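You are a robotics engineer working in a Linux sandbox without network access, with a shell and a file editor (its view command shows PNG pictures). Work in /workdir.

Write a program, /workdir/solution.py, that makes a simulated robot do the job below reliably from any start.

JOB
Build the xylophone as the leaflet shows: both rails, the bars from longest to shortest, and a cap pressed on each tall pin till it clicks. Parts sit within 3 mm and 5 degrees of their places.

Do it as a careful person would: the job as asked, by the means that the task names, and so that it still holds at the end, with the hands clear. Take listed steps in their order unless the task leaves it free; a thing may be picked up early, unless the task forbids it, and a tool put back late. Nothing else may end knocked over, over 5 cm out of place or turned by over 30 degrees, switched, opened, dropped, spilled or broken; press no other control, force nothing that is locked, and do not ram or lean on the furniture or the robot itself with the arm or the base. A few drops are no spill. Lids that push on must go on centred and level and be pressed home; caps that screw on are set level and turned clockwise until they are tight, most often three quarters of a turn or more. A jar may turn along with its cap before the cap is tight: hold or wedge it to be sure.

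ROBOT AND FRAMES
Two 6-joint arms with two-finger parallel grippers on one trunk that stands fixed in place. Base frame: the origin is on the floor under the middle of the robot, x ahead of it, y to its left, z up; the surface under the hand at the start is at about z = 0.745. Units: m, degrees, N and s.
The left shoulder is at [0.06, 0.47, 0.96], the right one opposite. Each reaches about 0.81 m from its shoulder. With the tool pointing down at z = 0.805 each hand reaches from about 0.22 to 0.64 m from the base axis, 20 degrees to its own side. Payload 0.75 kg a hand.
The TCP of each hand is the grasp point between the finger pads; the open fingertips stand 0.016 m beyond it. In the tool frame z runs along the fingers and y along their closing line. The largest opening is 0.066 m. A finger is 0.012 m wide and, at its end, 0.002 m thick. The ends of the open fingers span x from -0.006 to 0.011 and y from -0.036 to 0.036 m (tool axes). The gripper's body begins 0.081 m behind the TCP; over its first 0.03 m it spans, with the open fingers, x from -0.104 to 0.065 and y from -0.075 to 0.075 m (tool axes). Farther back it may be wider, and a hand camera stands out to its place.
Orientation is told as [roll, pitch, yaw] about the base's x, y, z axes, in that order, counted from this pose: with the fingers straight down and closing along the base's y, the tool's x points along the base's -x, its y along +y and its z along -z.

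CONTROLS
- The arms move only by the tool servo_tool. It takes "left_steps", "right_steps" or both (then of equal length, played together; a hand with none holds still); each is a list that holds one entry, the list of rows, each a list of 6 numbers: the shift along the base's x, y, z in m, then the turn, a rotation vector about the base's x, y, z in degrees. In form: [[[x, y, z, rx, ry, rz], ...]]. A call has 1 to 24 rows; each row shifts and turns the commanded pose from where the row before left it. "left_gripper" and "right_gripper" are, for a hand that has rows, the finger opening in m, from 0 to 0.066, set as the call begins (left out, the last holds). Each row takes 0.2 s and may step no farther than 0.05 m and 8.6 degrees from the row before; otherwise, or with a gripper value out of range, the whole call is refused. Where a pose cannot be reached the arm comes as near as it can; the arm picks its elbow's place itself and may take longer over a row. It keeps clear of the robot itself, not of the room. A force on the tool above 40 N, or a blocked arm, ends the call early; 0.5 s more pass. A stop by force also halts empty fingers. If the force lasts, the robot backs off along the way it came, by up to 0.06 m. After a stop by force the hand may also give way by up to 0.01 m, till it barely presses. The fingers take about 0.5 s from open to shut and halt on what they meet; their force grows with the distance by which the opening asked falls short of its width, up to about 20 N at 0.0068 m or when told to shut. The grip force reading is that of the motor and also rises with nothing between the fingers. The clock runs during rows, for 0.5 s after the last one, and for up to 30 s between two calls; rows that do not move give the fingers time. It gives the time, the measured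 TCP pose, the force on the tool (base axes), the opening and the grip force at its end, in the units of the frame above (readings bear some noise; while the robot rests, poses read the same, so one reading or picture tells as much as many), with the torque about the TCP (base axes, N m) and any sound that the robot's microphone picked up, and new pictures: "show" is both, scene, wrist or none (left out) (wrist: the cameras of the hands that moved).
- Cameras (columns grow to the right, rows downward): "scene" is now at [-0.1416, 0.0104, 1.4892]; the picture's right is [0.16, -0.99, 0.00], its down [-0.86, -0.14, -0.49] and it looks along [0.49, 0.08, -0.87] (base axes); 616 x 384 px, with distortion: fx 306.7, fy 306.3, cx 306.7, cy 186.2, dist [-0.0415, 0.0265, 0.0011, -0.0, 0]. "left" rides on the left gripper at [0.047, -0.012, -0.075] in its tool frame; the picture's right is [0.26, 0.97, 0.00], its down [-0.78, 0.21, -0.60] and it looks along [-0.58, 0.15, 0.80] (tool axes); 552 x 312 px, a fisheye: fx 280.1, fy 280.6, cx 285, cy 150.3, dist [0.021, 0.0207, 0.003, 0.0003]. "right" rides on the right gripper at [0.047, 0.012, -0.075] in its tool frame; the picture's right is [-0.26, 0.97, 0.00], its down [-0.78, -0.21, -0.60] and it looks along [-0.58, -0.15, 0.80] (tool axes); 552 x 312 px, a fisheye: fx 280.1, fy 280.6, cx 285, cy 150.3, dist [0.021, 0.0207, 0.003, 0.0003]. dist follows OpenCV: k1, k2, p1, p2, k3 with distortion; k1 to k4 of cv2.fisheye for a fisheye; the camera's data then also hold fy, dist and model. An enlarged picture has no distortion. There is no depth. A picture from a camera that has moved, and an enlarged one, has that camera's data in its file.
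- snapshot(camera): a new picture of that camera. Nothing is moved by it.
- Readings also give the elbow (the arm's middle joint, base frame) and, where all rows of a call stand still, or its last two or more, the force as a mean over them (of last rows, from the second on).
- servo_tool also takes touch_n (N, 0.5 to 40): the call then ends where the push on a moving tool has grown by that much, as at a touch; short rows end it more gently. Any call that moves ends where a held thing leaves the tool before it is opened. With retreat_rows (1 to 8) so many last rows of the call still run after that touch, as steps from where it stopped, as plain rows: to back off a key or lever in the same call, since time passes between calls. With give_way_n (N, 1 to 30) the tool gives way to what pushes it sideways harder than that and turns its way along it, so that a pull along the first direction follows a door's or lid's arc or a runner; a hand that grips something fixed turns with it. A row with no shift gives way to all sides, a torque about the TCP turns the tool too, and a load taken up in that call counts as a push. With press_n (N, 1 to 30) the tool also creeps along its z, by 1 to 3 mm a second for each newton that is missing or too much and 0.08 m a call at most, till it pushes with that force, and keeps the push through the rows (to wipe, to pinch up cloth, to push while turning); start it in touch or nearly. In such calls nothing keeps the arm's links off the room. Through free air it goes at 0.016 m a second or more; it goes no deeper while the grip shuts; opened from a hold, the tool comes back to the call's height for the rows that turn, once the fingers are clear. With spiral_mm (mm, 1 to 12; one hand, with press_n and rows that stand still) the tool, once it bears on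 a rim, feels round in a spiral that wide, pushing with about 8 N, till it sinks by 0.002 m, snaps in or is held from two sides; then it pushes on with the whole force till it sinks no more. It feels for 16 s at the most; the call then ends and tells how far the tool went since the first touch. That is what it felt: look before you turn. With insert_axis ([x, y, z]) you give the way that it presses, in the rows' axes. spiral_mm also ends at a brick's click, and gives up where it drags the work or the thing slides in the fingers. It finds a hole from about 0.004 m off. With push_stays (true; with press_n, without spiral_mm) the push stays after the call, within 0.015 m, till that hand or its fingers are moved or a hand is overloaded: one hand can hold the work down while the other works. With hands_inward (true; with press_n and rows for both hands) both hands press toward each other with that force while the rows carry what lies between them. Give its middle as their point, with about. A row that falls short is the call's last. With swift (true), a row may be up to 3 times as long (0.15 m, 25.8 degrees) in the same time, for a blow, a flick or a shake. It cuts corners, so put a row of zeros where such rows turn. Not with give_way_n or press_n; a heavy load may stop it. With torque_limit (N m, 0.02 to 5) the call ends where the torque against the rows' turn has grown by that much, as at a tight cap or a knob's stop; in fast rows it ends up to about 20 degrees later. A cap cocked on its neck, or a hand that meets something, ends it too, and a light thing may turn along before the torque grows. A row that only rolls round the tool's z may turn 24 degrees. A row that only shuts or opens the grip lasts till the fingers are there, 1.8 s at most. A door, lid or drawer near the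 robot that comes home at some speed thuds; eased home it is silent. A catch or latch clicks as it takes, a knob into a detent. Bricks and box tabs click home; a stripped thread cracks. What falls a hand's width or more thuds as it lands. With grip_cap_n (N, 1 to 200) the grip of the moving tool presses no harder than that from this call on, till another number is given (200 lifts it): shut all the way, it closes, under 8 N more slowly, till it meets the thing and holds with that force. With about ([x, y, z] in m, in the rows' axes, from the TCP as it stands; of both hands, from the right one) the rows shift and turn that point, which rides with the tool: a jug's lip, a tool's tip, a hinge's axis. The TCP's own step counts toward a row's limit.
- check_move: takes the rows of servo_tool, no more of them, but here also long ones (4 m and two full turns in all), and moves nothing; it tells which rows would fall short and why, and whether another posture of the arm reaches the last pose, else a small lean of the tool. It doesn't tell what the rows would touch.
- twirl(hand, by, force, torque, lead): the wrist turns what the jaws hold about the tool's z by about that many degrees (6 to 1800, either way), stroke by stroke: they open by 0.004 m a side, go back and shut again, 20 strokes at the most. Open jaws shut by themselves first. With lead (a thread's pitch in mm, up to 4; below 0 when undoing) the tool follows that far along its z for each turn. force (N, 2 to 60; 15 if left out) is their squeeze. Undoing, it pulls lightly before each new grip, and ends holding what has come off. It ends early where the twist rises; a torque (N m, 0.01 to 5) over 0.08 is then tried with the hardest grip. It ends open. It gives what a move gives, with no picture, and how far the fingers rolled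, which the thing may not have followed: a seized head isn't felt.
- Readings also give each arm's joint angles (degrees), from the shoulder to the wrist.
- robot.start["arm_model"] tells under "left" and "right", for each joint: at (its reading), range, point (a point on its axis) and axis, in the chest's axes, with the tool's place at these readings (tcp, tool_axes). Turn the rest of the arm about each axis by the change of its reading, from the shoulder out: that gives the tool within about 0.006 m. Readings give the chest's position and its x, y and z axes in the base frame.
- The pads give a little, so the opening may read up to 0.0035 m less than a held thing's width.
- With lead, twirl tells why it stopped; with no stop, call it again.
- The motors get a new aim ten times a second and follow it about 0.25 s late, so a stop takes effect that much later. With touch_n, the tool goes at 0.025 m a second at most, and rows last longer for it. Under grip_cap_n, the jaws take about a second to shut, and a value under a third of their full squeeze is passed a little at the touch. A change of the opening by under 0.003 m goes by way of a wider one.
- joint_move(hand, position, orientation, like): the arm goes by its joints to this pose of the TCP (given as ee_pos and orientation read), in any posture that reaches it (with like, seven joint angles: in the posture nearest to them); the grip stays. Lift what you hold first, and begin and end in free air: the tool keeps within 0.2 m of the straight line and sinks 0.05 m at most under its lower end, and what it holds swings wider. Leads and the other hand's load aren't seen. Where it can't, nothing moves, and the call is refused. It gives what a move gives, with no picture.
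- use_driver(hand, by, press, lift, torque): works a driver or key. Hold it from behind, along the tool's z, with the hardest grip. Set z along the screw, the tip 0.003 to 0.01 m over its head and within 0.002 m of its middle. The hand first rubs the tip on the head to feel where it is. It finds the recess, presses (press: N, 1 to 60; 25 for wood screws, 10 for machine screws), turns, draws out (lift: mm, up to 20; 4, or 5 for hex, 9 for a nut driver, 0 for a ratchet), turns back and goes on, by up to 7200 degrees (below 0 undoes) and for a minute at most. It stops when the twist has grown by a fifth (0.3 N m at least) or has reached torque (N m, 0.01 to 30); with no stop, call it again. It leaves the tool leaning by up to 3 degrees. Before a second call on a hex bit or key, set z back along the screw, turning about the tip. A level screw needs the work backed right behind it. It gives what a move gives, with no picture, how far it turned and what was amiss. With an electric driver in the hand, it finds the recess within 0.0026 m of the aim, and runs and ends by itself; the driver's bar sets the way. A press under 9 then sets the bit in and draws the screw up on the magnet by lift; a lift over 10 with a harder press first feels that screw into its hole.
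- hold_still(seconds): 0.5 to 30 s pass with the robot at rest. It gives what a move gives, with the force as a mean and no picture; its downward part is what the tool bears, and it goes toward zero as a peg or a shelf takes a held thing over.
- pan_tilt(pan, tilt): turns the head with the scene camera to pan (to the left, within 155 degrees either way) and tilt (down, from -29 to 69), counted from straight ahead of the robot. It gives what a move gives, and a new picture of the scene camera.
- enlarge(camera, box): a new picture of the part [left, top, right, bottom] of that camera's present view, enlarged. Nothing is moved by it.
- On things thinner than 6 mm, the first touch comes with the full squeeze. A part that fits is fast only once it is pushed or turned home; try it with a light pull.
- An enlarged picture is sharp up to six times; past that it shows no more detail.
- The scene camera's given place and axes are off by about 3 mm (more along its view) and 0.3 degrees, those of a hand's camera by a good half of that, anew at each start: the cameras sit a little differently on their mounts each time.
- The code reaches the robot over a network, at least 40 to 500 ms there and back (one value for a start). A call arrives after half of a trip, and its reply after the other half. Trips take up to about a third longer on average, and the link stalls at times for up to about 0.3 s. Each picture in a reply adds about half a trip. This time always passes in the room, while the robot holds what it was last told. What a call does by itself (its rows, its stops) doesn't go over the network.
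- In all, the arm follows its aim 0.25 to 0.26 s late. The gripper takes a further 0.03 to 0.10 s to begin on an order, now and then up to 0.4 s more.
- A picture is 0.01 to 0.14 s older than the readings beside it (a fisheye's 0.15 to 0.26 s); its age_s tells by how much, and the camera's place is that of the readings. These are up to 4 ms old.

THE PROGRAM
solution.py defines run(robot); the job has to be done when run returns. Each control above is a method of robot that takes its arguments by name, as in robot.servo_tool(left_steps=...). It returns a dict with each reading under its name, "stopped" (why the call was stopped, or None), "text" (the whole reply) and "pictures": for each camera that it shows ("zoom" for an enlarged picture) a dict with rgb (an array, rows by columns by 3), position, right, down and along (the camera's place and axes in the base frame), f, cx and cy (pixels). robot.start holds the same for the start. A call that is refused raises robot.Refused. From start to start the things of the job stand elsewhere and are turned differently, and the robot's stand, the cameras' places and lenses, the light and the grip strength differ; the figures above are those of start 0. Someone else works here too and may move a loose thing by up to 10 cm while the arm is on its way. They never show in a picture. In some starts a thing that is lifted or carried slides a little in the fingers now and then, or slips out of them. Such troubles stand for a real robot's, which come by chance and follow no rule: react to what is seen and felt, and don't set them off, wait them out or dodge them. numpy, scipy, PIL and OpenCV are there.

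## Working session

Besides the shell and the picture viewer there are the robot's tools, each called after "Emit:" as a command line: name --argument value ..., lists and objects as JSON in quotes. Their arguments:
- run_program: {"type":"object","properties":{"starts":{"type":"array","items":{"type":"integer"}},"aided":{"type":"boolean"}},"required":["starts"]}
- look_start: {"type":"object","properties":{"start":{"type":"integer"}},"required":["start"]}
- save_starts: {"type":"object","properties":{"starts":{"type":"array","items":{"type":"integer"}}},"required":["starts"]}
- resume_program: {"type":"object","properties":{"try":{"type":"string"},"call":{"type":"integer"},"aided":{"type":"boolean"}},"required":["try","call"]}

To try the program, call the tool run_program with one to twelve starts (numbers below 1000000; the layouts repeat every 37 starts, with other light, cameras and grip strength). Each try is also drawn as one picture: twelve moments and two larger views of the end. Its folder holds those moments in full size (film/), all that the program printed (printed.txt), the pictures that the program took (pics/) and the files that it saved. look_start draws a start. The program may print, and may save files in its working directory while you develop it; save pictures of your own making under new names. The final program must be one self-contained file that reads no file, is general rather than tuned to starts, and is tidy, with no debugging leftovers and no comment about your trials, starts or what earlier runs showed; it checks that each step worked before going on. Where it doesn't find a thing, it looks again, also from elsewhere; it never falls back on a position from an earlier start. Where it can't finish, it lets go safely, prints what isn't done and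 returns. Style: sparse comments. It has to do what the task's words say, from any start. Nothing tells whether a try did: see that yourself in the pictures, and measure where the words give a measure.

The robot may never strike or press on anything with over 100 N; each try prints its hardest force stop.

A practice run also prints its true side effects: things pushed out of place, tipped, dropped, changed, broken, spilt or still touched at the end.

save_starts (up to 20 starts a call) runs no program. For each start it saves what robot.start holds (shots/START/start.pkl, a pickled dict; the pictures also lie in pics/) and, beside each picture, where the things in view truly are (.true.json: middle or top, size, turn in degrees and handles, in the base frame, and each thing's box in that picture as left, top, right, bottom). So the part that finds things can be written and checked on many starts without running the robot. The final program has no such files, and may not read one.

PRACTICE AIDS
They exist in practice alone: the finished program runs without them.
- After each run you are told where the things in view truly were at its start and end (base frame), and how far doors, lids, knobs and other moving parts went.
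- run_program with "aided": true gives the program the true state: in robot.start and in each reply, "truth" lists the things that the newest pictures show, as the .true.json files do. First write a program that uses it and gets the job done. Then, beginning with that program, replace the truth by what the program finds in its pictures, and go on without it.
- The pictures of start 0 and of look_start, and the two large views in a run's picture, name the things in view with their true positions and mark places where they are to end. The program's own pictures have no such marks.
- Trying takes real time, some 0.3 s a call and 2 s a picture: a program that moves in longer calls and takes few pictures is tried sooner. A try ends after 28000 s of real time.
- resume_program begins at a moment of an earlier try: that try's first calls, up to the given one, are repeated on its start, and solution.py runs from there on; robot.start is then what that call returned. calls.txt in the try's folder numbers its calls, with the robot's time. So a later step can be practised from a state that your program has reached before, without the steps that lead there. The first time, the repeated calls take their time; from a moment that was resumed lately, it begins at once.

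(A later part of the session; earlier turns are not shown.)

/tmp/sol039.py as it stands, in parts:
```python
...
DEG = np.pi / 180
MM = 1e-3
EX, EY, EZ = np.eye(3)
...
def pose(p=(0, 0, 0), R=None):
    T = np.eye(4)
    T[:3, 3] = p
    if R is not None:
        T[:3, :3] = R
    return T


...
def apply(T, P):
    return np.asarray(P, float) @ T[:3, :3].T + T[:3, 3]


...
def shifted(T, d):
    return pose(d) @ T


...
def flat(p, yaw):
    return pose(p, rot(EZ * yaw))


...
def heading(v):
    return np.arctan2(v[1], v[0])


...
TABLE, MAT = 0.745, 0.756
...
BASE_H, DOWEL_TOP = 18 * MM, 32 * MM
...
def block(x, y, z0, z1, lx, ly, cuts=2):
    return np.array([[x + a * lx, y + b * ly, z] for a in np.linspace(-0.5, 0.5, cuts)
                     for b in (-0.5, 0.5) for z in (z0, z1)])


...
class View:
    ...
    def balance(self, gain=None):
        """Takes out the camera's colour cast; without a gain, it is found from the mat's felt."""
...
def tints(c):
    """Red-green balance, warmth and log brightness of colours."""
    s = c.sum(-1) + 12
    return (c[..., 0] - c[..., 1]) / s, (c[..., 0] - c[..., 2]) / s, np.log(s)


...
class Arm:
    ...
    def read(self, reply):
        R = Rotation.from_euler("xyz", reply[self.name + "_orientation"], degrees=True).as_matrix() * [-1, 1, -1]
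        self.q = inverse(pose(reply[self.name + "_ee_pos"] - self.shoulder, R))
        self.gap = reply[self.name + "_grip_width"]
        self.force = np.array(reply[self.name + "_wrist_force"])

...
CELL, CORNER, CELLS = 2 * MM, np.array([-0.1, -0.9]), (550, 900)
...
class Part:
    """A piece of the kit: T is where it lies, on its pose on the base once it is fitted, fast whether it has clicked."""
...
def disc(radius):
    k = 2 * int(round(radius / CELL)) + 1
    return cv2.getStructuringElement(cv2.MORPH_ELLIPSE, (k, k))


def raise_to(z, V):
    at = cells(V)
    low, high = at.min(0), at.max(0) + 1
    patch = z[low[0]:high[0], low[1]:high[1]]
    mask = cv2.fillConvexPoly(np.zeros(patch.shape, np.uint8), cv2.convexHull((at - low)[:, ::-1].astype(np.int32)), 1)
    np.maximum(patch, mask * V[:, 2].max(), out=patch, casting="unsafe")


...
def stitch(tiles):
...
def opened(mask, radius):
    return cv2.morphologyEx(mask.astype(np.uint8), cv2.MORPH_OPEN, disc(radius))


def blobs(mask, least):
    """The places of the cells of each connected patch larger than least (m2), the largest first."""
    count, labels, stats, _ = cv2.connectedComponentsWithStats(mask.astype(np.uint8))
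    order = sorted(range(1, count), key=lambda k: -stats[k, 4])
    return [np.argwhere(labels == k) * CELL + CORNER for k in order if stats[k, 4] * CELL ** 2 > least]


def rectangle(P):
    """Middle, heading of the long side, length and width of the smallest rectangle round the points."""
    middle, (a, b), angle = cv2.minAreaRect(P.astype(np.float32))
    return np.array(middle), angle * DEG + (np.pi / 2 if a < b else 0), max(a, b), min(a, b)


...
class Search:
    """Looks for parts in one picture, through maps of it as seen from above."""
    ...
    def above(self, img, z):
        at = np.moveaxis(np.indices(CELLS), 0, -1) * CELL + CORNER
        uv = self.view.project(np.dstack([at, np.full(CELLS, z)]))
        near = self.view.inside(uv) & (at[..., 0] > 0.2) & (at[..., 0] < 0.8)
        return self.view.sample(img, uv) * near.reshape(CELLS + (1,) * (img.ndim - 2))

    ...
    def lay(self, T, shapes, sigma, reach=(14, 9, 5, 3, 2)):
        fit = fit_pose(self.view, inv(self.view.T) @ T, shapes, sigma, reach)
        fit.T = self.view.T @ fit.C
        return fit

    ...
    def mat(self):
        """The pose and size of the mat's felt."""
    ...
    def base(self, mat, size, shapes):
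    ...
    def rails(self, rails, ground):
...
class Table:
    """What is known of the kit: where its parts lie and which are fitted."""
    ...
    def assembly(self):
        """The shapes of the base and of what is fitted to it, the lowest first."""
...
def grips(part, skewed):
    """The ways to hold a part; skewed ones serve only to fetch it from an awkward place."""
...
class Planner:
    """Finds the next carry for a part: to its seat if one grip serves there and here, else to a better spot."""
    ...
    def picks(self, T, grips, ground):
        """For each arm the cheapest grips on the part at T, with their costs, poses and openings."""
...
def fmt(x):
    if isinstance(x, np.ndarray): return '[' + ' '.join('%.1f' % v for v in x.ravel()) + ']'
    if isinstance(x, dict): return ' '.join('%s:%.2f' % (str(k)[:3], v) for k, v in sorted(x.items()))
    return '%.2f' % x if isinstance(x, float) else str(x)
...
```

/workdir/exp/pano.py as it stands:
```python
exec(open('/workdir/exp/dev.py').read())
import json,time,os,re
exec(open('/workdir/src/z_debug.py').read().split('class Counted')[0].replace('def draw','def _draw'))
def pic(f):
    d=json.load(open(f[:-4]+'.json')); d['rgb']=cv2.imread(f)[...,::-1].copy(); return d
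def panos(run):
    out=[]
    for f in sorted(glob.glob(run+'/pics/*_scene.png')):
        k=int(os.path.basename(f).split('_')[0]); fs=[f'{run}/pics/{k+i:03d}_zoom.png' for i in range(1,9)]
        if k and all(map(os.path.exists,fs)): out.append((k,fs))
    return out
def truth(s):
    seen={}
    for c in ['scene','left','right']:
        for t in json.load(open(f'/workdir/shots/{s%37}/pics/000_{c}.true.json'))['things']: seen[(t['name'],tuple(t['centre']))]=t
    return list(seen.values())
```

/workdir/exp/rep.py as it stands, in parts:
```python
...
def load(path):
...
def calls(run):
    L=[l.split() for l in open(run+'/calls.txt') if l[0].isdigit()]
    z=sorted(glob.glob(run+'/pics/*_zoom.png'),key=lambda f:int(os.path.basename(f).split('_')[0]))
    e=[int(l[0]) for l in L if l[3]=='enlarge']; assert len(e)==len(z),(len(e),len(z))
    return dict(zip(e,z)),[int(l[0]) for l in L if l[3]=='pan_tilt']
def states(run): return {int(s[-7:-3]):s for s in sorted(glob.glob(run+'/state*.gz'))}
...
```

```bash
cd /workdir; cat src/c_vision.py
```

```text
# ---------------------------------------------------------------- vision

FELT = np.array([0.957, 1.052, 0.991])


class View:
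    """An enlarged (pinhole) picture and the pose of its camera."""

    def __init__(self, pic):
        self.rgb = np.asarray(pic["rgb"])[..., :3]
        self.f, self.c = float(pic["f"]), np.array([pic["cx"], pic["cy"]], float)
        u, _, vt = np.linalg.svd(np.array([pic["right"], pic["down"], pic["along"]], float).T)
        self.told = pose(pic["position"], u @ vt)
        self.T = self.told
        self.h, self.w = self.rgb.shape[:2]
        self.img = cv2.GaussianBlur(self.rgb.astype(np.float32), (0, 0), 0.7)
        self.hidden = np.zeros((self.h, self.w), np.uint8)
        # Where other bars lie, against which a bar's edge does not show.
        self.backdrop = self.hidden.copy()

    def pixels(self, P):
        return P[..., :2] / np.maximum(P[..., 2:], 1e-4) * self.f + self.c

    def project(self, P):
        return self.pixels(apply(inv(self.T), P))

    def ray(self, uv):
        uv = np.asarray(uv, float)
        return np.concatenate([(uv - self.c) / self.f, np.ones(uv.shape[:-1] + (1,))], -1) @ self.T[:3, :3].T

    def on_plane(self, uv, z):
        d = self.ray(uv)
        return self.T[:3, 3] + d * (z - self.T[2, 3]) / d[..., 2:]

    def inside(self, uv, margin=0):
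        return np.all((uv >= margin) & (uv <= np.array([self.w, self.h]) - 1 - margin), -1)

    def sample(self, img, uv, how=cv2.INTER_LINEAR):
        uv = np.asarray(uv, np.float32)
        return cv2.remap(img, uv[..., 0], uv[..., 1], how, borderMode=cv2.BORDER_REPLICATE)

    def balance(self, gain=None):
        """Takes out the camera's colour cast; without a gain, it is found from the mat's felt."""
        if gain is None:
            x, y = np.meshgrid(np.linspace(0.33, 0.6, 50), np.linspace(-0.35, 0.35, 120))
            uv = self.project(np.dstack([x, y, np.full_like(x, MAT)]))
            colours = self.sample(self.img, uv)[self.inside(uv) & (self.sample(self.hidden, uv, cv2.INTER_NEAREST) == 0)]
            rg = tints(colours)[0]
            usual = np.median(colours[rg <= np.percentile(rg, 40)], 0) + 1e-3
            gain = np.clip(FELT * usual.mean() / usual, 0.8, 1.25).astype(np.float32)
        self.img *= gain
        return gain

    def paint(self, mask, V, value=1):
        """Fills the outline of a convex body given in the camera's axes."""
        V = V[V[:, 2] > 0.004]
        if len(V) > 2:
            hull = cv2.convexHull(np.clip(self.pixels(V), -2e4, 2e4).astype(np.float32))
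            cv2.fillConvexPoly(mask, np.round(hull * 8).astype(np.int32), value, shift=3)
        return mask


def tints(c):
    """Red-green balance, warmth and log brightness of colours."""
    s = c.sum(-1) + 12
    return (c[..., 0] - c[..., 1]) / s, (c[..., 0] - c[..., 2]) / s, np.log(s)


def ramp(x, lo, hi):
    return np.clip((x - lo) / (hi - lo), 0, 1)


def edge_score(kind, a, b):
    """How well colours a (inside) and b (outside) fit the outline of that kind of thing."""
    (rg, warm, lum), (rg2, warm2, lum2) = tints(a), tints(b)
    if kind == "red":
        return ramp(rg, 0.12, 0.2) * ramp(rg - rg2, 0.03, 0.3) * ramp(rg2, 0.3, 0.2)
    if kind == "green":
        return ramp(-rg, 0.07, 0.14) * ramp(rg2 - rg, 0.04, 0.3)
    if kind == "hole":
        return ramp(lum2 - lum, 0.1, 0.8) * ramp(rg2, -0.02, 0.02)
    if kind == "black":
        return ramp(lum2 - lum, 0.1, 0.9) * ramp(np.abs(rg), 0.14, 0.08)
    if kind == "brass":
        return ramp(warm, 0.14, 0.25) * ramp(np.maximum(warm - warm2, rg2 - rg), 0.03, 0.35) * ramp(rg, 0.26, 0.2)
    if kind == "felt":
        return ramp(warm2 - warm, 0.02, 0.08) * ramp(lum2 - lum, 0.05, 0.3) * ramp(np.abs(rg + 0.025), 0.06, 0.04) * ramp(rg2, 0.14, 0.1)
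    if kind == "dowel":
        return ramp(rg - rg2, 0.008, 0.06) * ramp(warm2, 0.02, 0.06)
    if kind == "walnut":
        return ramp(rg, 0.03, 0.07) * ramp(rg, 0.26, 0.2) * np.maximum(ramp(lum2 - lum, 0.1, 0.9), ramp(rg - rg2, 0.04, 0.16))
    return ramp(warm, 0.04, 0.08) * ramp(warm - warm2, 0.03, 0.16) * ramp(rg, 0.16, 0.12)


def outline(view, C, shapes, cover=(), step=5.0):
    """Points on the visible outlines of shapes posed at C in the camera: (kind, points, normals, width)."""
    out = []
    blocked = view.hidden.copy()
    for V in cover:
        view.paint(blocked, V)
    layer = np.zeros_like(blocked)
    seen = []
    for k, (kind, V) in enumerate(shapes):
        P = apply(C, V)
        front = P[:, 2] > 0.012
        if front.sum() < 3 or (kind == "hole" and unit(np.cross(P[4] - P[0], P[8] - P[4])) @ unit(P[0]) > -0.3):
            continue
        uv = view.pixels(P[front])
        if (uv.max(0) < 0).any() or (uv.min(0) > [view.w, view.h]).any():
            continue
        seen.append((k, kind, V[front], P[front], uv))
        view.paint(layer, P, k + 1)
    for k, kind, V, P, uv in (entry for entry in seen if entry[1]):
        i = cv2.convexHull(uv.astype(np.float32), returnPoints=False)[:, 0]
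        j = np.roll(i, -1)
        d = uv[j] - uv[i]
        length = np.linalg.norm(d, axis=1) + 1e-9
        run = np.r_[0, np.cumsum(length)]
        width = 4 * cv2.contourArea(uv[i].astype(np.float32)) / run[-1]
        s = np.arange(0.5, min(run[-1], 4e4), min(step, run[-1] / 12) * (2 if width > 60 and run[-1] > 500 else 1))
        e = np.clip(np.searchsorted(run, s) - 1, 0, len(i) - 1)
        t = (s - run[e]) / length[e]
        za, zb = P[i[e], 2], P[j[e], 2]
        t = (t * za / (t * za + (1 - t) * zb))[:, None]
        X = V[i[e]] * (1 - t) + V[j[e]] * t
        at = view.pixels(apply(C, X))
        n = d[e, ::-1] * [1, -1] / length[e, None]
        n *= np.sign(((at - uv[i].mean(0)) * n).sum(1))[:, None]
        ok = view.inside(at, 3)
        for side in (-1.5, 1.5):
            x, y = np.clip(np.round(at + side * n), 0, [view.w - 1, view.h - 1]).astype(int).T
            ok &= (blocked[y, x] == 0) & ((layer[y, x] <= k + 1) | (side > 0)) & ((view.backdrop[y, x] == 0) | (kind != "red"))
        if ok.any():
            out.append((kind, X[ok], n[ok], width))
    return out


def find_edges(view, C, lines, reach):
    """Looks along each normal for the edge; gives points, normals, pixels, weights and kinds."""
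    found = []
    for kind in {line[0] for line in lines}:
        X, n = (np.vstack([line[k] for line in lines if line[0] == kind]) for k in (1, 2))
        at = view.pixels(apply(C, X))
        r = int(np.ceil(reach))
        s = np.arange(-r - 3, r + 4)
        colours = view.sample(view.img, at[:, None] + s[:, None] * n[:, None])
        score = edge_score(kind, colours[:, 1:-5], colours[:, 5:-1])
        jump = np.linalg.norm(colours[:, 2:-4] - colours[:, 4:-2], axis=2)
        score = score * (0.6 + 0.4 * jump / (jump.max(1, keepdims=True) + 1e-6))
        best = (score * (1 - 0.4 * (s[3:-3] / (r + 1)) ** 2)).argmax(1)
        rows = np.arange(len(X))
        near = colours[rows[:, None], best[:, None] + np.arange(7)]
        span = near[:, 0] - near[:, -1]
        part = ((near - near[:, -1:]) * span[:, None]).sum(2) / ((span ** 2).sum(1, keepdims=True) + 1e-6)
        fine = np.clip(np.clip(part, 0, 1).sum(1) - 3.5, -1.5, 1.5)
        uv = at + (s[3:-3][best] + fine)[:, None] * n
        x, y = np.clip(np.round(uv), 0, [view.w - 1, view.h - 1]).astype(int).T
        weight = ramp(score[rows, best], 0.08, 0.4) * (view.hidden[y, x] == 0) * view.inside(uv, 2)
        found.append((X, n, uv, weight, np.full(len(X), kind)))
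    return [np.concatenate(column) for column in zip(*found)]


class Fit:
    def __init__(self, C, info, share, count, rms):
        self.C, self.info, self.share, self.count, self.rms = C, info, share, count, rms
        self.T, self.doubt, self.kinds = None, 0.0, {}

    def good(self, share=0.5, count=25):
        return self.share >= share and self.count >= count

    def worth(self):
        return self.share * (1 - 0.25 * min(self.rms, 1.3) ** 2) - self.doubt


def fit_pose(view, C, shapes, sigma, reach=(10, 5, 3, 2), cover=(), prior=None):
    """Pose in the camera that lays the shapes' outlines on the picture's edges, held to a prior by sigma."""
    prior = C if prior is None else prior
    hold = np.diag(1 / np.asarray(sigma, float) ** 2)
    result = Fit(C, np.zeros((6, 6)), 0.0, 0, 9.0)
    for r in reach:
        lines = outline(view, C, shapes, cover)
        if not lines:
            return result
        X, n, uv, weight, kinds = find_edges(view, C, lines, r)
        for scale in (max(0.5 * r, 0.8), max(0.3 * r, 0.7), max(0.2 * r, 0.6), max(0.2 * r, 0.6)):
            P = apply(C, X)
            miss = ((view.pixels(P) - uv) * n).sum(1)
            g = np.c_[n, -(n * P[:, :2]).sum(1) / P[:, 2]] * (view.f / P[:, 2:]) @ C[:3, :3]
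            J = np.c_[g, np.cross(X, g)]
            w = weight / (1 + (miss / scale) ** 2) ** 2 / 4.0
            info = J.T @ (J * w[:, None])
            C = nudge(C, -np.linalg.solve(info + hold, J.T @ (w * miss) + hold @ offset(prior, C)))
        hit = (np.abs(miss) < 1.3) & (weight > 0.2)
        result = Fit(C, info, hit.mean(), int(hit.sum()), float(np.sqrt(np.mean(miss[hit] ** 2))) if hit.any() else 9.0)
        result.kinds = {kind: hit[kinds == kind].mean() for kind in set(kinds)}
    return result


def locate(view, T, shapes, about, sigma, far, cover=()):
    """Fits shapes that lie within far (m) of the pose T; sigma holds for the point about, in their axes."""
    C = inv(view.T) @ T @ pose(about)
    first = np.clip(far * view.f / np.linalg.norm(C[:3, 3]), 4, 36)
    reach = np.geomspace(first, 2, int(2 * np.log(first)) + 1)
    fit = fit_pose(view, C, moved(pose(-np.asarray(about)), shapes), sigma, reach, cover)
    fit.T = view.T @ fit.C @ pose(-np.asarray(about))
    return fit


def colour_masks(img):
    rg, warm, _ = tints(img)
    return {"red": ramp(rg, 0.17, 0.23), "green": ramp(-rg, 0.09, 0.15),
            "wood": ramp(warm, 0.05, 0.09) * ramp(rg, 0.17, 0.13)}


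def aim(view, C, shapes, angle, spins=(0,), cover=()):
    """Coarse search: the turn of the camera, up to angle, that best lays the shapes on like colours."""
    k = 3
    size = (view.w // k, view.h // k)
    blocked = view.hidden.copy()
    for V in cover:
        view.paint(blocked, V)
    free = cv2.resize((blocked == 0).astype(np.float32), size, interpolation=cv2.INTER_AREA)
    masks = colour_masks(cv2.resize(view.img, size, interpolation=cv2.INTER_AREA))
    pad = int(np.tan(angle) * view.f / k) + 1
    best = (-np.inf, C)
    for spin in spins:
        D = pose(R=rot(EZ * spin)) @ C
        total = 0
        for kind, gain in (("red", 1.0), ("green", 2.0), ("wood", 0.25)):
            drawn = np.zeros((view.h, view.w), np.uint8)
            for other, V in shapes:
                view.paint(drawn, apply(D, V), int(other == kind or (kind == "wood" and other in ("maple", "walnut", "dowel"))))
            if drawn.any():
                drawn = cv2.resize(drawn.astype(np.float32), size, interpolation=cv2.INTER_AREA)
                drawn = drawn - 0.8 * cv2.blur(drawn, (15, 15))
                seen = np.pad(((masks[kind] - 0.3) * free).astype(np.float32), pad)
                total = total + gain * cv2.matchTemplate(seen, drawn, cv2.TM_CCORR)
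        if np.ndim(total):
            y, x = np.unravel_index(total.argmax(), total.shape)
            if total[y, x] > best[0]:
                middle = np.array([view.w, view.h]) / 2
                a, b = (unit(np.r_[(m - view.c) / view.f, 1]) for m in (middle, middle + k * (np.array([x, y]) - pad)))
                best = (total[y, x], pose(R=rot(np.cross(a, b))) @ D)
    return best[1]
```

```bash
cd /workdir; cat > /tmp/b26.py <<'E'
exec(open('/workdir/exp/rep.py').read())
run='/workdir/runs/039_start26'
P,pt=calls(run); print(pt)
ims=[]
for call in pt[:3]:
    v=stitch([pic(P[call+i]) for i in range(1,9)]); g=v.balance(); tb=Table()
    s=Search(v); mat,size=s.mat(); print(call,g,mat[:3,3],heading(mat[:3,0])/DEG,size)
    warm = tints(s.above(v.img, MAT + BASE_H))[1]
    on_mat = np.zeros(CELLS, np.float32)
    raise_to(on_mat, apply(mat, block(0, 0, 0, 0, *size - 0.015)))
    wood = cv2.morphologyEx(((warm > 0.035) * (on_mat > 0)).astype(np.uint8), cv2.MORPH_CLOSE, disc(4 * MM))
    op=opened(wood,0.035)
    for Q in blobs(op,0.02):
        middle,yaw,a,b=rectangle(Q); print(' blob',middle,yaw/DEG,a,b)
        for turn in (-90, 90, -93, 93, -87, 87):
            T = flat([*middle, MAT], yaw + turn * DEG)
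            f=s.lay(T, tb.assembly(), [0.02, 0.02, 0.02, 0.1 * DEG, 0.1 * DEG, 0.1], (24, 14, 9, 5, 3, 2))
            print('   ',turn,'%.2f %d'%(f.share,f.count),fmt(f.kinds),fmt(f.T[:3,3]*1000),'%.1f'%(heading(f.T[:3,0])/DEG))
    top=s.above(v.img,MAT+BASE_H).clip(0,255).astype(np.uint8)
    ims.append(np.vstack([top[180:450,180:720],np.dstack([wood*120+op*120]*3)[180:450,180:720]]))
cv2.imwrite('/tmp/m.png',np.hstack(ims)[...,::-1])
E
python3 /tmp/b26.py
```

```text
[4, 13, 22, 191, 279, 639]
4 [0.99 0.99 1.02] [ 0.47 -0.03  0.76] 0.2864770591258964 [0.33 0.79]
 blob [ 0.51 -0.02] 87.27372741699219 0.3615902066230774 0.16961735486984253
    -90 0.96 171 dow:0.98 woo:0.95 [533.9 -25.6 753.3] 0.2
    90 0.28 50 dow:0.48 woo:0.21 [521.6 -25.6 753.6] -179.9
    -93 0.96 171 dow:0.98 woo:0.95 [533.9 -25.6 753.3] 0.2
    93 0.28 50 dow:0.48 woo:0.21 [521.6 -25.6 753.6] -179.8
    -87 0.96 171 dow:0.98 woo:0.95 [533.9 -25.6 753.3] 0.2
    87 0.28 50 dow:0.48 woo:0.21 [521.6 -25.6 753.6] -179.9
13 [0.99 0.99 1.02] [ 0.47 -0.03  0.76] 0.2794899642467504 [0.33 0.79]
 blob [ 0.51 -0.02] 87.27372741699219 0.3615902066230774 0.16961735486984253
    -90 0.96 171 dow:0.98 woo:0.95 [533.9 -25.6 753.3] 0.2
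    90 0.28 50 dow:0.48 woo:0.21 [521.7 -25.6 753.6] -179.9
    -93 0.96 171 dow:0.98 woo:0.95 [533.9 -25.6 753.3] 0.2
    93 0.28 50 dow:0.48 woo:0.21 [521.7 -25.6 753.6] -179.9
    -87 0.96 171 dow:0.98 woo:0.95 [533.9 -25.6 753.3] 0.2
    87 0.28 50 dow:0.48 woo:0.21 [521.7 -25.6 753.6] -179.9
22 [0.99 0.99 1.02] [ 0.47 -0.03  0.76] 0.2850518524646757 [0.33 0.79]
 blob [ 0.51 -0.02] 87.27372741699219 0.3615902066230774 0.16961735486984253
    -90 0.97 173 dow:1.00 woo:0.96 [534.0 -25.6 753.3] 0.2
    90 0.28 50 dow:0.48 woo:0.21 [521.7 -25.6 753.6] -179.9
    -93 0.97 173 dow:1.00 woo:0.96 [534.0 -25.6 753.3] 0.2
    93 0.28 50 dow:0.48 woo:0.21 [521.7 -25.6 753.6] -179.9
    -87 0.97 173 dow:1.00 woo:0.96 [534.0 -25.6 753.3] 0.2
    87 0.28 50 dow:0.48 woo:0.21 [521.7 -25.6 753.6] -179.9
```

View /tmp/m.png

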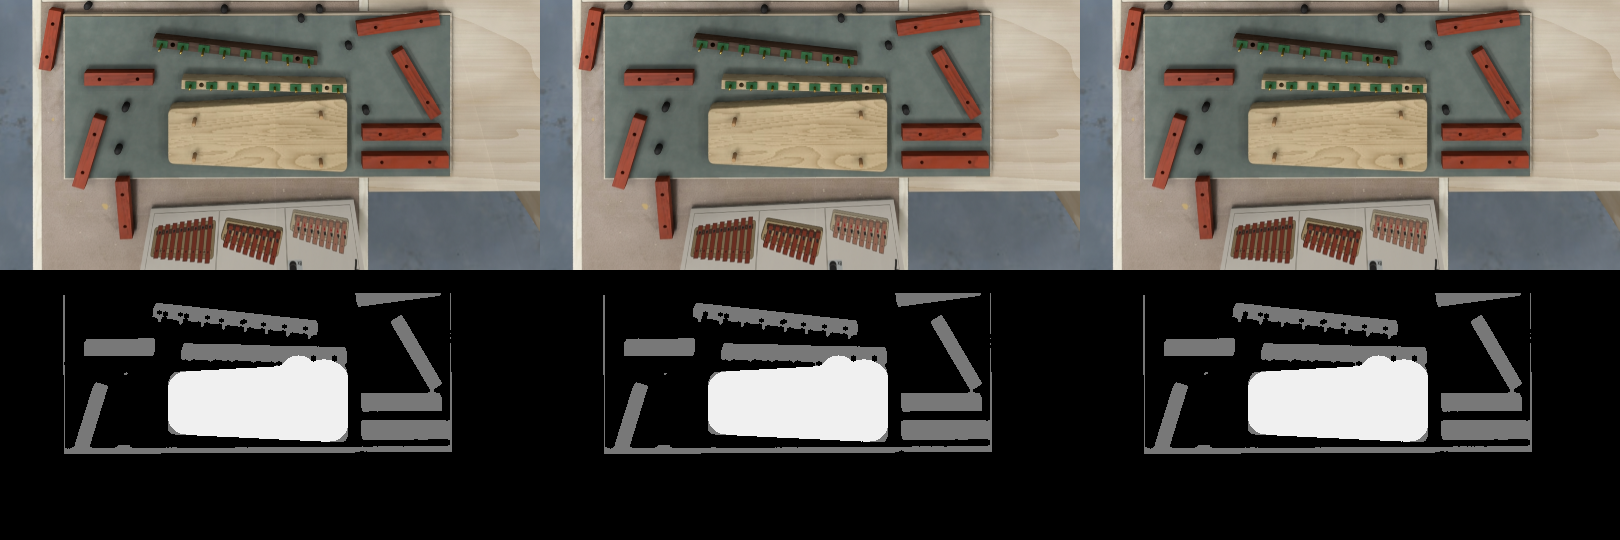

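```bash
cd /workdir; cat src/d_arm.py; grep -nE "MOVE|TROUBLE|hover|base shift|travel|pulled|survey" runs/039_start22/log.txt | head -70
```

```text
# ---------------------------------------------------------------- the arms

BEND = np.arctan2(0.06, 0.3)
UPPER, FORE, HAND = np.hypot(0.06, 0.3), 0.3, 0.1997
LOW = np.array([-100, -60, 17, -160, 12, -174.5]) * DEG
HIGH = np.array([100, 70.3, 160, 160, 124, 174.5]) * DEG
SPARE = np.array([2, 0.8, 4, 3, 4, 2]) * DEG
BAND = np.array([0.25, 0.68, 0.38, 0.12, 0.15, 0.32]) * DEG
STIFF = np.array([100, 265, 227, 35, 40, 15.0])
PAD = np.array([3.7, 0, 11]) * MM
LENSES = {"wide": [30, 0, 522, 250], "middle": [90, 20, 462, 200], "close": [170, 50, 382, 170]}


def chain(q):
    """Joint axes, points on them and the tool pose, all from the shoulder."""
    A = rot(EZ * q[0]) @ rot(EY * (q[1] + BEND))
    B = A @ rot(EY * (q[2] - BEND))
    C = B @ rot(EZ * q[3])
    R = C @ rot(EY * q[4]) @ rot(EZ * q[5])
    elbow = UPPER * A[:, 2]
    wrist = elbow + FORE * B[:, 2]
    return (np.array([EZ, A[:, 1], A[:, 1], B[:, 2], C[:, 1], R[:, 2]]),
            np.array([0 * EZ, 0 * EZ, elbow, wrist, wrist, wrist]), pose(wrist + HAND * R[:, 2], R))


def forward(q):
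    return chain(q)[2]


def inverse(T):
    """Joint angles for a tool pose from the shoulder, or for a stack of them."""
    w = T[..., :3, 3] - HAND * T[..., :3, 2]
    x, y, z = np.moveaxis(w, -1, 0)
    e = np.arccos(np.clip(((w * w).sum(-1) - UPPER ** 2 - FORE ** 2) / (2 * UPPER * FORE), -1, 1))
    bearing = np.arctan2(y, x)
    slope = np.arctan2(np.hypot(x, y), z) - np.arctan2(FORE * np.sin(e), UPPER + FORE * np.cos(e))
    c, s, cb, sb = np.cos(slope + e), np.sin(slope + e), np.cos(bearing), np.sin(bearing)
    M = np.stack([cb * c, sb * c, -s, -sb, cb, 0 * c, cb * s, sb * s, c], -1).reshape(w.shape + (3,)) @ T[..., :3, :3]
    return np.stack([bearing, slope - BEND, e + BEND, np.arctan2(M[..., 1, 2], M[..., 0, 2]),
                     np.arccos(np.clip(M[..., 2, 2], -1, 1)), np.arctan2(M[..., 2, 1], -M[..., 2, 0])], -1)


def lead_pose(q, lead):
    """The pose to command so that the soft joints come to rest at q."""
    axes, points, _ = chain(q)
    upper, fore = points[2] / UPPER, axes[3]
    links = [0 * EZ, 0.9 * upper + 0.5 * fore + 0.1 * axes[5], 0.65 * fore + 0.2 * axes[5],
             0.7 * axes[5], 0.3 * axes[5], 0 * EZ]
    return forward(q + lead + (axes * np.cross(links, EZ)).sum(1) * DEG)


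def finger_shapes(gap):
    blade = [(x, y, 15.8) for x in (-1.2, 8.5) for y in (-0.1, 2)]
    blade += [(21.7, 5.1, -45.4), (21.7, 26.3, -45.4), (-25.8, 6.7, -52.4), (-25.8, 22, -52.4)]
    knuckle = [(17.7 + 10.4 * np.cos(a), y, -50.8 + 10.4 * np.sin(a)) for a in np.arange(16) * np.pi / 8 for y in (5.3, 25)]
    root = [(x, y, z) for x, z in ((25, -58), (10, -43), (-25, -52), (8, -80), (-25, -80)) for y in (6, 26)]
    return [("black", (np.array(V) * MM + EY * gap / 2) * [1, side, 1]) for V in (blade, knuckle, root) for side in (1, -1)]


def finger_points(gap):
    t = np.array([0, 0.05, 0.1, 0.15, 0.2, 0.27, 0.35, 0.45, 0.6, 0.8, 1])[:, None, None]
    out = []
    for _, V in finger_shapes(gap)[:2]:
        tip, root = V[[2, 3, 0, 1]], V[4:]
        tip, root = (np.vstack([W, (W[:2] + W[2:]) / 2]) for W in (tip, root))
        out.append((tip + t * (root - tip)).reshape(-1, 3))
    return np.vstack(out)


def lattice(*spans):
    axes = [np.linspace(a, b, int((b - a) / 14) + 2) for a, b in spans]
    return np.stack(np.meshgrid(*axes), -1).reshape(-1, 3) * MM


BODY = np.vstack([lattice((-24, 24), (-75, 75), (-95, -81)), lattice((28, 64), (-22, 22), (-92, -74)),
                  lattice((-102, -62), (-22, 22), (-108, -96)), lattice((-110, -100), (-22, 22), (-130, -114)),
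                  lattice((-45, 35), (-40, 40), (-150, -140)), lattice((-35, 35), (-45, 45), (-215, -205))])


class Arm:
    """One arm. Poses are true ones: the readings are corrected by what its camera has seen."""

    def __init__(self, robot, name):
        self.robot, self.name = robot, name
        self.side = 1 if name == "left" else -1
        start = robot.start
        self.shoulder = np.array(start["chest position"]) + start["arm_model"][name]["point"][1]
        self.error = np.zeros(9)
        self.doubt = np.diag(np.r_[[1.3 * DEG] * 6, [4 * MM] * 3] ** 2)
        self.lead = np.zeros(6)
        self.read(start)
        self.eye = inv(self.tool()) @ View(start["pictures"][name]).told
        self.swung = self.clicked = False
        self.refusals, self.mishaps, self.pops = 0, [], []
        self.part = self.held = self.width = self.gain = None

    def read(self, reply):
        R = Rotation.from_euler("xyz", reply[self.name + "_orientation"], degrees=True).as_matrix() * [-1, 1, -1]
        self.q = inverse(pose(reply[self.name + "_ee_pos"] - self.shoulder, R))
        self.gap = reply[self.name + "_grip_width"]
        self.force = np.array(reply[self.name + "_wrist_force"])

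    def listen(self, reply):
        heard = str(reply.get("heard"))
        self.clicked |= "snap" in heard or "click" in heard
        self.pops += [self.tool()[:3, 3]] * ("pop" in heard)

    def tool(self, q=None):
        return pose(self.shoulder + self.error[6:]) @ forward((self.q if q is None else q) + self.error[:6])

    def joints(self, T):
        return inverse(shifted(T, -self.shoulder - self.error[6:])) - self.error[:6]

    def send(self, rows, **options):
        """Plays rows; False if they ended early or fell short."""
        reply = self.robot.servo_tool(**{self.name + "_steps": [[[float(v) for v in row] for row in rows]]}, **options)
        self.read(reply)
        self.listen(reply)
        self.lead = self.lead * 0 if reply["stopped"] else np.clip(self.lead, -BAND, BAND)
        if reply["stopped"] or reply.get("heard") or "out of reach" in reply["text"]: say("   !!", str(reply["stopped"])[18:80], reply.get("heard"), [l[50:150] for l in reply["text"].splitlines() if "out of reach" in l])  #DBG
        if self.part and self.gap < self.width - max(0.0035, 0.3 * self.width):
            self.part.T = self.part = None
            raise Trouble("the part slipped out of the fingers")
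        return not reply["stopped"] and "out of reach" not in reply["text"]

    def drive(self, waypoints, gap=None, loaded=False, load=0.0):
        """Plays joint waypoints, each joint led by its friction and by load. Loaded: something may hold the hand back."""
        waypoints = [np.clip(q, LOW, HIGH) for q in waypoints]
        options = {} if gap is None else {self.name + "_gripper": float(gap)}
        while waypoints:
            start, turn, lead, rows = self.q, self.q, self.lead, []
            last = lead_pose(start, lead)
            while waypoints and len(rows) < 20:
                q = waypoints.pop(0)
                going = np.abs(q - turn) > 0.025 * DEG
                lead = np.where(going, BAND * np.sign(q - turn), np.clip(lead, -BAND, BAND))
                turn = np.where(going, q, turn)
                T = lead_pose(q, lead + load)
                row = np.r_[T[:3, 3] - last[:3, 3], rotvec(T[:3, :3] @ last[:3, :3].T) / DEG]
                n = int(max(np.linalg.norm(row[:3]) / 0.049, np.linalg.norm(row[3:]) / 8.5)) + 1
                rows, last = rows + [row / n] * n, T
            self.swung = np.abs(rows[-1] / [MM, MM, MM, 0.3, 0.3, 0.3]).max() > 8
            if not self.send(rows[:24], **options) or len(rows) > 24:
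                return False
            lag = lead + load + q - self.q
            went = (np.abs(self.q - start) > 0.2 * DEG) & (np.abs(q - start) > 0.2 * DEG)
            self.lead = lag if loaded else np.clip(np.where(went, lead, lag), -BAND, BAND)
            trace("drive", self, lag, loaded)  #DBG
        return True

    def line(self, T, step=0.015, **options):
        here = self.tool()
        w = rotvec(T[:3, :3] @ here[:3, :3].T)
        n = int(max(np.linalg.norm(T[:3, 3] - here[:3, 3]) / step, np.linalg.norm(w) / (4 * DEG))) + 1
        path = [pose(here[:3, 3] + t * (T[:3, 3] - here[:3, 3]), rot(t * w) @ here[:3, :3]) for t in np.arange(1, n + 1) / n]
        return self.drive([self.joints(P) for P in path], **options)

    def bearing(self, force):
        """The lead of the joints that makes the fingertips push down with that force."""
        axes, points, T = chain(self.q)
        return np.cross(axes, apply(T, PAD) - points) @ (-force * EZ) / STIFF

    def feel(self, reach):
        """Presses down lightly and feels round for a hole, up to reach (mm)."""
        self.send([np.zeros(6)] * 2, press_n=6, spiral_mm=reach, insert_axis=[0, 0, -1])
        trace("feel", self, self.lead, True)  #DBG

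    def miss(self, T, marks):
        """How far the marks (points in the tool's axes) are from where they would be at T."""
        return np.linalg.norm((apply(self.tool(), marks) - apply(T, marks)) * [1, 1, 0.5], axis=-1).max()

    def settle(self, T, marks=PAD, within=0.6 * MM, tries=5):
        for _ in range(tries):
            if self.miss(T, marks) < within or self.force[2] > 15:
                break
            self.line(T)
        return self.miss(T, marks)

    def grip(self, gap):
        self.drive([self.q] * 3, gap=gap)

    def picture(self, lens):
        if self.swung:
            self.drive([self.q])
        reply = self.robot.enlarge(camera=self.name, box=LENSES[lens])
        self.listen(reply)
        if reply.get("heard"): say("   !! in picture", reply.get("heard"))  #DBG
        view = View(reply["pictures"]["zoom"])
        view.q, view.T = self.q, self.tool() @ self.eye
        for _, V in finger_shapes(self.gap):
            view.paint(view.hidden, apply(inv(self.eye), V))
        view.hidden = cv2.dilate(view.hidden, np.ones((7, 7), np.uint8))
        self.gain = view.balance(self.gain)
        return view

    def find_fingers(self, view):
        """Corrects the camera's place on the hand from the fingers' outline."""
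        hidden, view.hidden = view.hidden, np.zeros_like(view.hidden)
        shapes = finger_shapes(self.gap)
        fit = fit_pose(view, inv(self.eye), shapes[:2], [3 * MM] * 3 + [0.1 * DEG] * 3, (16, 10, 6, 4, 3, 2),
                       cover=[apply(inv(self.eye), V) for _, V in shapes[2:4]])
        view.hidden = hidden
        if fit.good(0.45):
            self.eye = inv(fit.C)

    def learn(self, view, fit, T, sigma):
        """Updates the joints' errors from a thing that is known to lie at T within sigma."""
        axes, points, _ = chain(view.q + self.error[:6])
        seen = view.T @ fit.C
        levers = seen[:3, 3] - self.shoulder - points
        J = np.block([[np.cross(axes, levers).T, np.eye(3)], [axes.T, np.zeros((3, 3))]])
        J = np.kron(np.eye(2), seen[:3, :3].T) @ J
        noise = np.linalg.inv(fit.info + np.eye(6)) + np.diag(np.square(sigma) + np.r_[[0.7 * MM] * 3, [0.25 * DEG] * 3] ** 2)
        miss = offset(seen, T)
        S = np.linalg.inv(J @ self.doubt @ J.T + noise)
        if miss @ S @ miss > 35:
            return False
        gain = self.doubt @ J.T @ S
        self.error = self.error + gain @ miss
        self.doubt = self.doubt - gain @ J @ self.doubt + np.diag(np.r_[[0.03 * DEG] * 6, [0.2 * MM] * 3] ** 2)
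        view.T = self.tool(view.q) @ self.eye
        return True
1:travel left 21 [1.2 -1.2 -3.2 -0.3 -0.8 0.2]
2:travel right 26 [-0.7 -0.4 0.9 -0.1 -0.0 -0.1]
3:survey 18 loose; 8 caps []
4:  pic 1 survey
5:MOVE the maple rail left from 0.465,0.073,0.756 t0 to seat u-117 z9 l38 c6 gap30 call13 t14
6:travel left 26 [-2.3 -0.3 0.0 0.0 0.0 0.0]
10:travel left 33 [2.0 -2.1 -1.7 0.3 0.1 0.2]
13:travel left 25 [-0.4 0.5 0.5 -0.3 0.1 -0.1]
16:travel left 28 [1.2 0.3 -0.6 -0.3 0.1 0.0]
25:travel left 11 [-2.9 2.6 3.4 -0.6 -0.3 -0.7]
30:  hover 19.72 [1.4 7.4 56.4 1.4 7.4 59.4]
31:TROUBLE the arm does not hold the maple rail over its seat
32:travel left 17 [5.4 -1.0 -7.0 0.4 -0.0 0.3]
34:travel left 15 [-1.2 -0.2 1.4 0.1 0.4 -0.1]
35:survey 17 loose; 8 caps ['the walnut rail']
36:  pic 8 survey
37:travel left 28 [-1.0 0.6 0.1 0.0 0.1 0.2]
41:travel left 28 [-0.1 1.0 -0.0 -0.2 0.5 -0.1]
42:travel right 26 [-1.2 0.3 -0.8 0.1 -0.3 0.2]
46:travel right 33 [1.6 0.1 -0.1 0.1 0.3 -0.2]
49:travel right 24 [-0.3 0.9 0.0 -0.2 0.0 -0.1]
52:travel right 13 [1.6 1.3 -1.1 0.2 -0.2 -0.1]
56:travel right 28 [-1.0 -0.6 0.3 0.0 0.3 0.3]
57:travel left 26 [-0.8 -0.2 -0.1 0.2 -0.2 0.2]
61:MOVE the maple rail left from 0.370,0.271,0.763 t3 to seat u-91 z9 l30 c0 gap30 call80 t247
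62:travel left 13 [-0.4 0.1 0.5 0.3 0.1 -0.1]
68:TROUBLE the fingers are stopped on their way down
69:travel left 27 [-0.7 1.2 -0.5 -0.2 -0.1 0.1]
70:survey 17 loose; 8 caps ['the walnut rail']
71:  pic 16 survey
72:MOVE the maple rail left from 0.365,0.235,0.756 t1 to seat u-91 z9 l30 c0 gap30 call100 t290
73:travel left 15 [1.6 -1.0 -1.9 -0.2 -0.3 0.3]
78:MOVE the maple rail left from 0.360,0.231,0.765 t2 to seat u-91 z9 l30 c0 gap30 call102 t328
79:travel left 5 [0.2 -0.2 0.0 0.6 -0.0 -0.1]
88:travel left 11 [0.6 0.6 -0.8 -0.2 -0.1 -0.2]
93:  hover 0.49 [-0.4 -0.2 19.8 -0.4 1.1 19.9]
98:  hover 0.74 [0.6 -0.2 18.7 0.6 0.0 18.7]
107:  hover 0.97 [0.9 0.1 20.7 0.9 -0.7 20.8]
112:  hover 3.12 [-1.0 -2.8 16.3 -1.0 -2.2 14.3]
121:  hover 1.24 [-0.4 -0.8 18.4 -0.4 -0.3 17.8]
126:  hover 0.81 [0.5 0.6 18.3 0.5 0.5 17.3]
140:TROUBLE the maple rail is not seen in its seat
141:travel left 19 [-0.8 0.3 1.9 0.1 0.4 -0.3]
143:survey 18 loose; 8 caps []
144:  pic 30 survey
145:MOVE bar 2 left from 0.496,0.353,0.792 t12 to 0.41,-0.05,-90 u0 z9 l30 c2 gap38 call165 t471
146:travel left 17 [1.5 -1.3 -1.9 -0.2 -0.4 0.2]
152:TROUBLE bar 2 is not where it was
153:travel left 17 [1.1 -0.3 2.8 -0.1 0.5 -0.2]
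155:survey 18 loose; 8 caps []
156:  pic 32 survey
157:MOVE bar 2 left from 0.496,0.353,0.792 t12 to 0.41,-0.05,-90 u12 z9 l30 c2 gap38 call177 t511
158:travel left 18 [-0.2 0.1 -2.1 -0.1 -0.3 0.2]
164:TROUBLE bar 2 is not where it was
165:travel left 17 [-0.1 2.4 1.2 0.3 0.4 -0.0]
167:survey 18 loose; 8 caps []
168:  pic 34 survey
169:MOVE the maple rail left from 0.549,0.183,0.774 t0 to seat u91 z7 l0 c3 gap30 call189 t558
170:travel left 20 [0.6 -0.4 -0.8 0.0 -0.2 -0.1]
182:travel left 13 [0.9 -1.3 3.5 0.5 0.1 0.2]
187:  hover 0.75 [0.2 -0.7 19.9 0.2 -0.6 20.1]
192:  hover 0.86 [0.5 -0.5 19.0 0.5 -0.1 19.1]
206:  base shift 1.65
207:MOVE the walnut rail left from 0.366,0.019,0.765 t83 to 0.39,0.04,105 u21 z30 l0 c0 gap16 call209 t627
208:travel left 16 [1.7 1.4 2.1 0.1 0.4 -0.1]
217:travel left 15 [-0.0 0.9 1.9 -0.2 0.1 0.4]
222:MOVE the walnut rail left from 0.386,0.042,0.756 t0 to seat u-91 z9 l30 c0 gap30 call224 t664
223:travel left 15 [1.2 -0.3 0.3 0.1 0.2 -0.2]
233:travel left 8 [2.5 -0.4 -0.1 0.1 0.5 -0.2]
238:  hover 0.91 [0.8 -0.3 19.4 0.8 -0.9 20.0]
```

```bash
cd /workdir; sed -n 16,36p runs/039_start22/log.txt; cat > /tmp/r1.py <<'E'
exec(open('/workdir/exp/rep.py').read())
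RUN={}
for r in sorted(glob.glob('/workdir/runs/02[7-9]*')+glob.glob('/workdir/runs/03*')+glob.glob('/workdir/runs/04*')):
    S=states(r)
    if S and min(S)<40: RUN[int(r.split('start')[1])%37]=S[min(S)]
for s in sorted(RUN):
    j=load(RUN[s]); t=j.table; part=t.rails[0]
    if part.T is None: print(s,'none'); continue
    pl=Planner(t,j.arms,part); usual = grips(Part(part.kind, part.name, part.shapes, part.size, pose()), False); o=[]
    for dx in (0,6,12,18,24,30):
        pk=pl.picks(shifted(t.base.T@t.seats[part],EX*dx*MM),usual[usual['fits']],pl.others)
        o.append(min((c[0] for _,c,_,_ in pk.values()),default=99))
    print(s,fmt(t.base.T[:2,3]*1000),'%.0f'%(heading(t.base.T[:3,0])/DEG),fmt(np.array(o)),flush=True)
E
python3 /tmp/r1.py
```

```text
travel left 28 [1.2 0.3 -0.6 -0.3 0.1 0.0]
orient 0.90 573 [-1.4 1.3 -1.4 0.1 -0.2 0.2] True
sight the maple rail 0.90 253 0.34 bra:0.92 gre:0.82 hol:1.00 map:1.00 [0.4 0.4 0.1 0.1 0.2 -0.1]
  pic 5 sight the maple rail
  down 0.50 [-0.1 1.0 3.6]
  at grip 0.49 [0.2 0.4 -0.5 -0.1 -0.2 0.1]
  gripped 17.50 [0.1 -0.4 0.1 0.2 -0.1 0.1]
held 0.87 241 0.46 bra:0.85 gre:0.82 hol:0.87 map:0.99 [-0.2 0.5 -0.3 -0.2 0.0 -0.0] gap 17.50
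  pic 6 held
travel left 11 [-2.9 2.6 3.4 -0.6 -0.3 -0.7]
held 0.61 168 0.58 bra:0.80 gre:0.78 hol:0.67 map:0.10 [0.1 0.0 -0.1 0.2 0.1 0.1] gap 17.50
base 1.00 69 0.24 dow:1.00 woo:1.00 [3.7 -4.0 2.8 -0.1 0.0 -0.2]
  pic 7 base
  misses [-3.5 -1.1 31.7 -3.5 -0.6 32.0]
  hover 19.72 [1.4 7.4 56.4 1.4 7.4 59.4]
TROUBLE the arm does not hold the maple rail over its seat
travel left 17 [5.4 -1.0 -7.0 0.4 -0.0 0.3]
  put down [-0.7 1.1 1.8 0.5 0.0 -0.0]
travel left 15 [-1.2 -0.2 1.4 0.1 0.4 -0.1]
survey 17 loose; 8 caps ['the walnut rail']
  pic 8 survey
0 [535.6 -16.5] 0 [0.0 0.0 0.0 0.0 0.2 0.4]
1 [586.0 126.1] -0 [0.9 3.8 99.0 99.0 99.0 99.0]
2 [534.8 -19.1] -1 [0.0 0.0 0.0 0.0 0.0 0.2]
3 [600.7 25.9] -1 [99.0 99.0 99.0 99.0 99.0 99.0]
4 [524.2 -13.5] -0 [0.0 0.0 0.0 0.0 0.0 0.0]
5 [539.9 -17.0] 0 [0.0 0.0 0.0 0.1 0.5 0.7]
6 [530.2 2.2] -2 [0.0 0.0 0.0 0.0 0.0 0.2]
7 [539.2 -5.9] 2 [0.0 0.0 0.4 0.9 1.5 1.7]
8 [537.8 33.8] 0 [0.0 0.0 0.3 0.9 2.0 2.4]
9 [533.5 25.0] 0 [0.0 0.0 0.2 0.8 1.8 1.8]
10 [530.1 58.9] 0 [0.0 0.0 0.0 0.0 0.0 0.2]
11 [551.4 -30.2] -7 [0.0 0.0 0.0 0.0 0.0 0.0]
12 [516.2 7.8] -1 [0.0 0.0 0.0 0.0 0.0 0.0]
13 [490.9 77.7] 0 [0.0 0.0 0.0 0.0 0.0 0.0]
14 [534.5 -21.9] -0 [0.0 0.0 0.0 0.0 0.0 0.2]
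15 [535.4 -67.9] -0 [0.0 0.0 0.0 0.0 0.0 0.0]
16 [541.7 3.1] 0 [0.0 0.1 0.5 1.0 1.6 1.7]
17 [538.5 -18.5] 0 [0.0 0.0 0.0 0.1 0.5 0.6]
18 [528.5 -32.0] 2 [0.0 0.0 0.0 0.0 0.0 0.1]
19 [529.2 -8.1] -0 [0.0 0.0 0.0 0.0 0.0 0.2]
20 [538.9 61.1] -0 [0.0 0.0 0.0 0.1 0.6 1.1]
21 [532.8 -14.9] -0 [0.0 0.0 0.0 0.0 0.1 0.3]
22 [582.2 72.1] -0 [3.4 99.0 99.0 99.0 99.0 99.0]
23 [536.5 -20.9] 0 [0.0 0.0 0.0 0.0 0.2 0.3]
24 [530.6 -25.0] 0 [0.0 0.0 0.0 0.0 0.0 0.1]
25 [528.7 128.3] -0 [0.0 0.0 0.0 0.0 0.0 0.0]
26 [531.6 -25.6] 0 [0.0 0.0 0.0 0.0 0.0 0.1]
```

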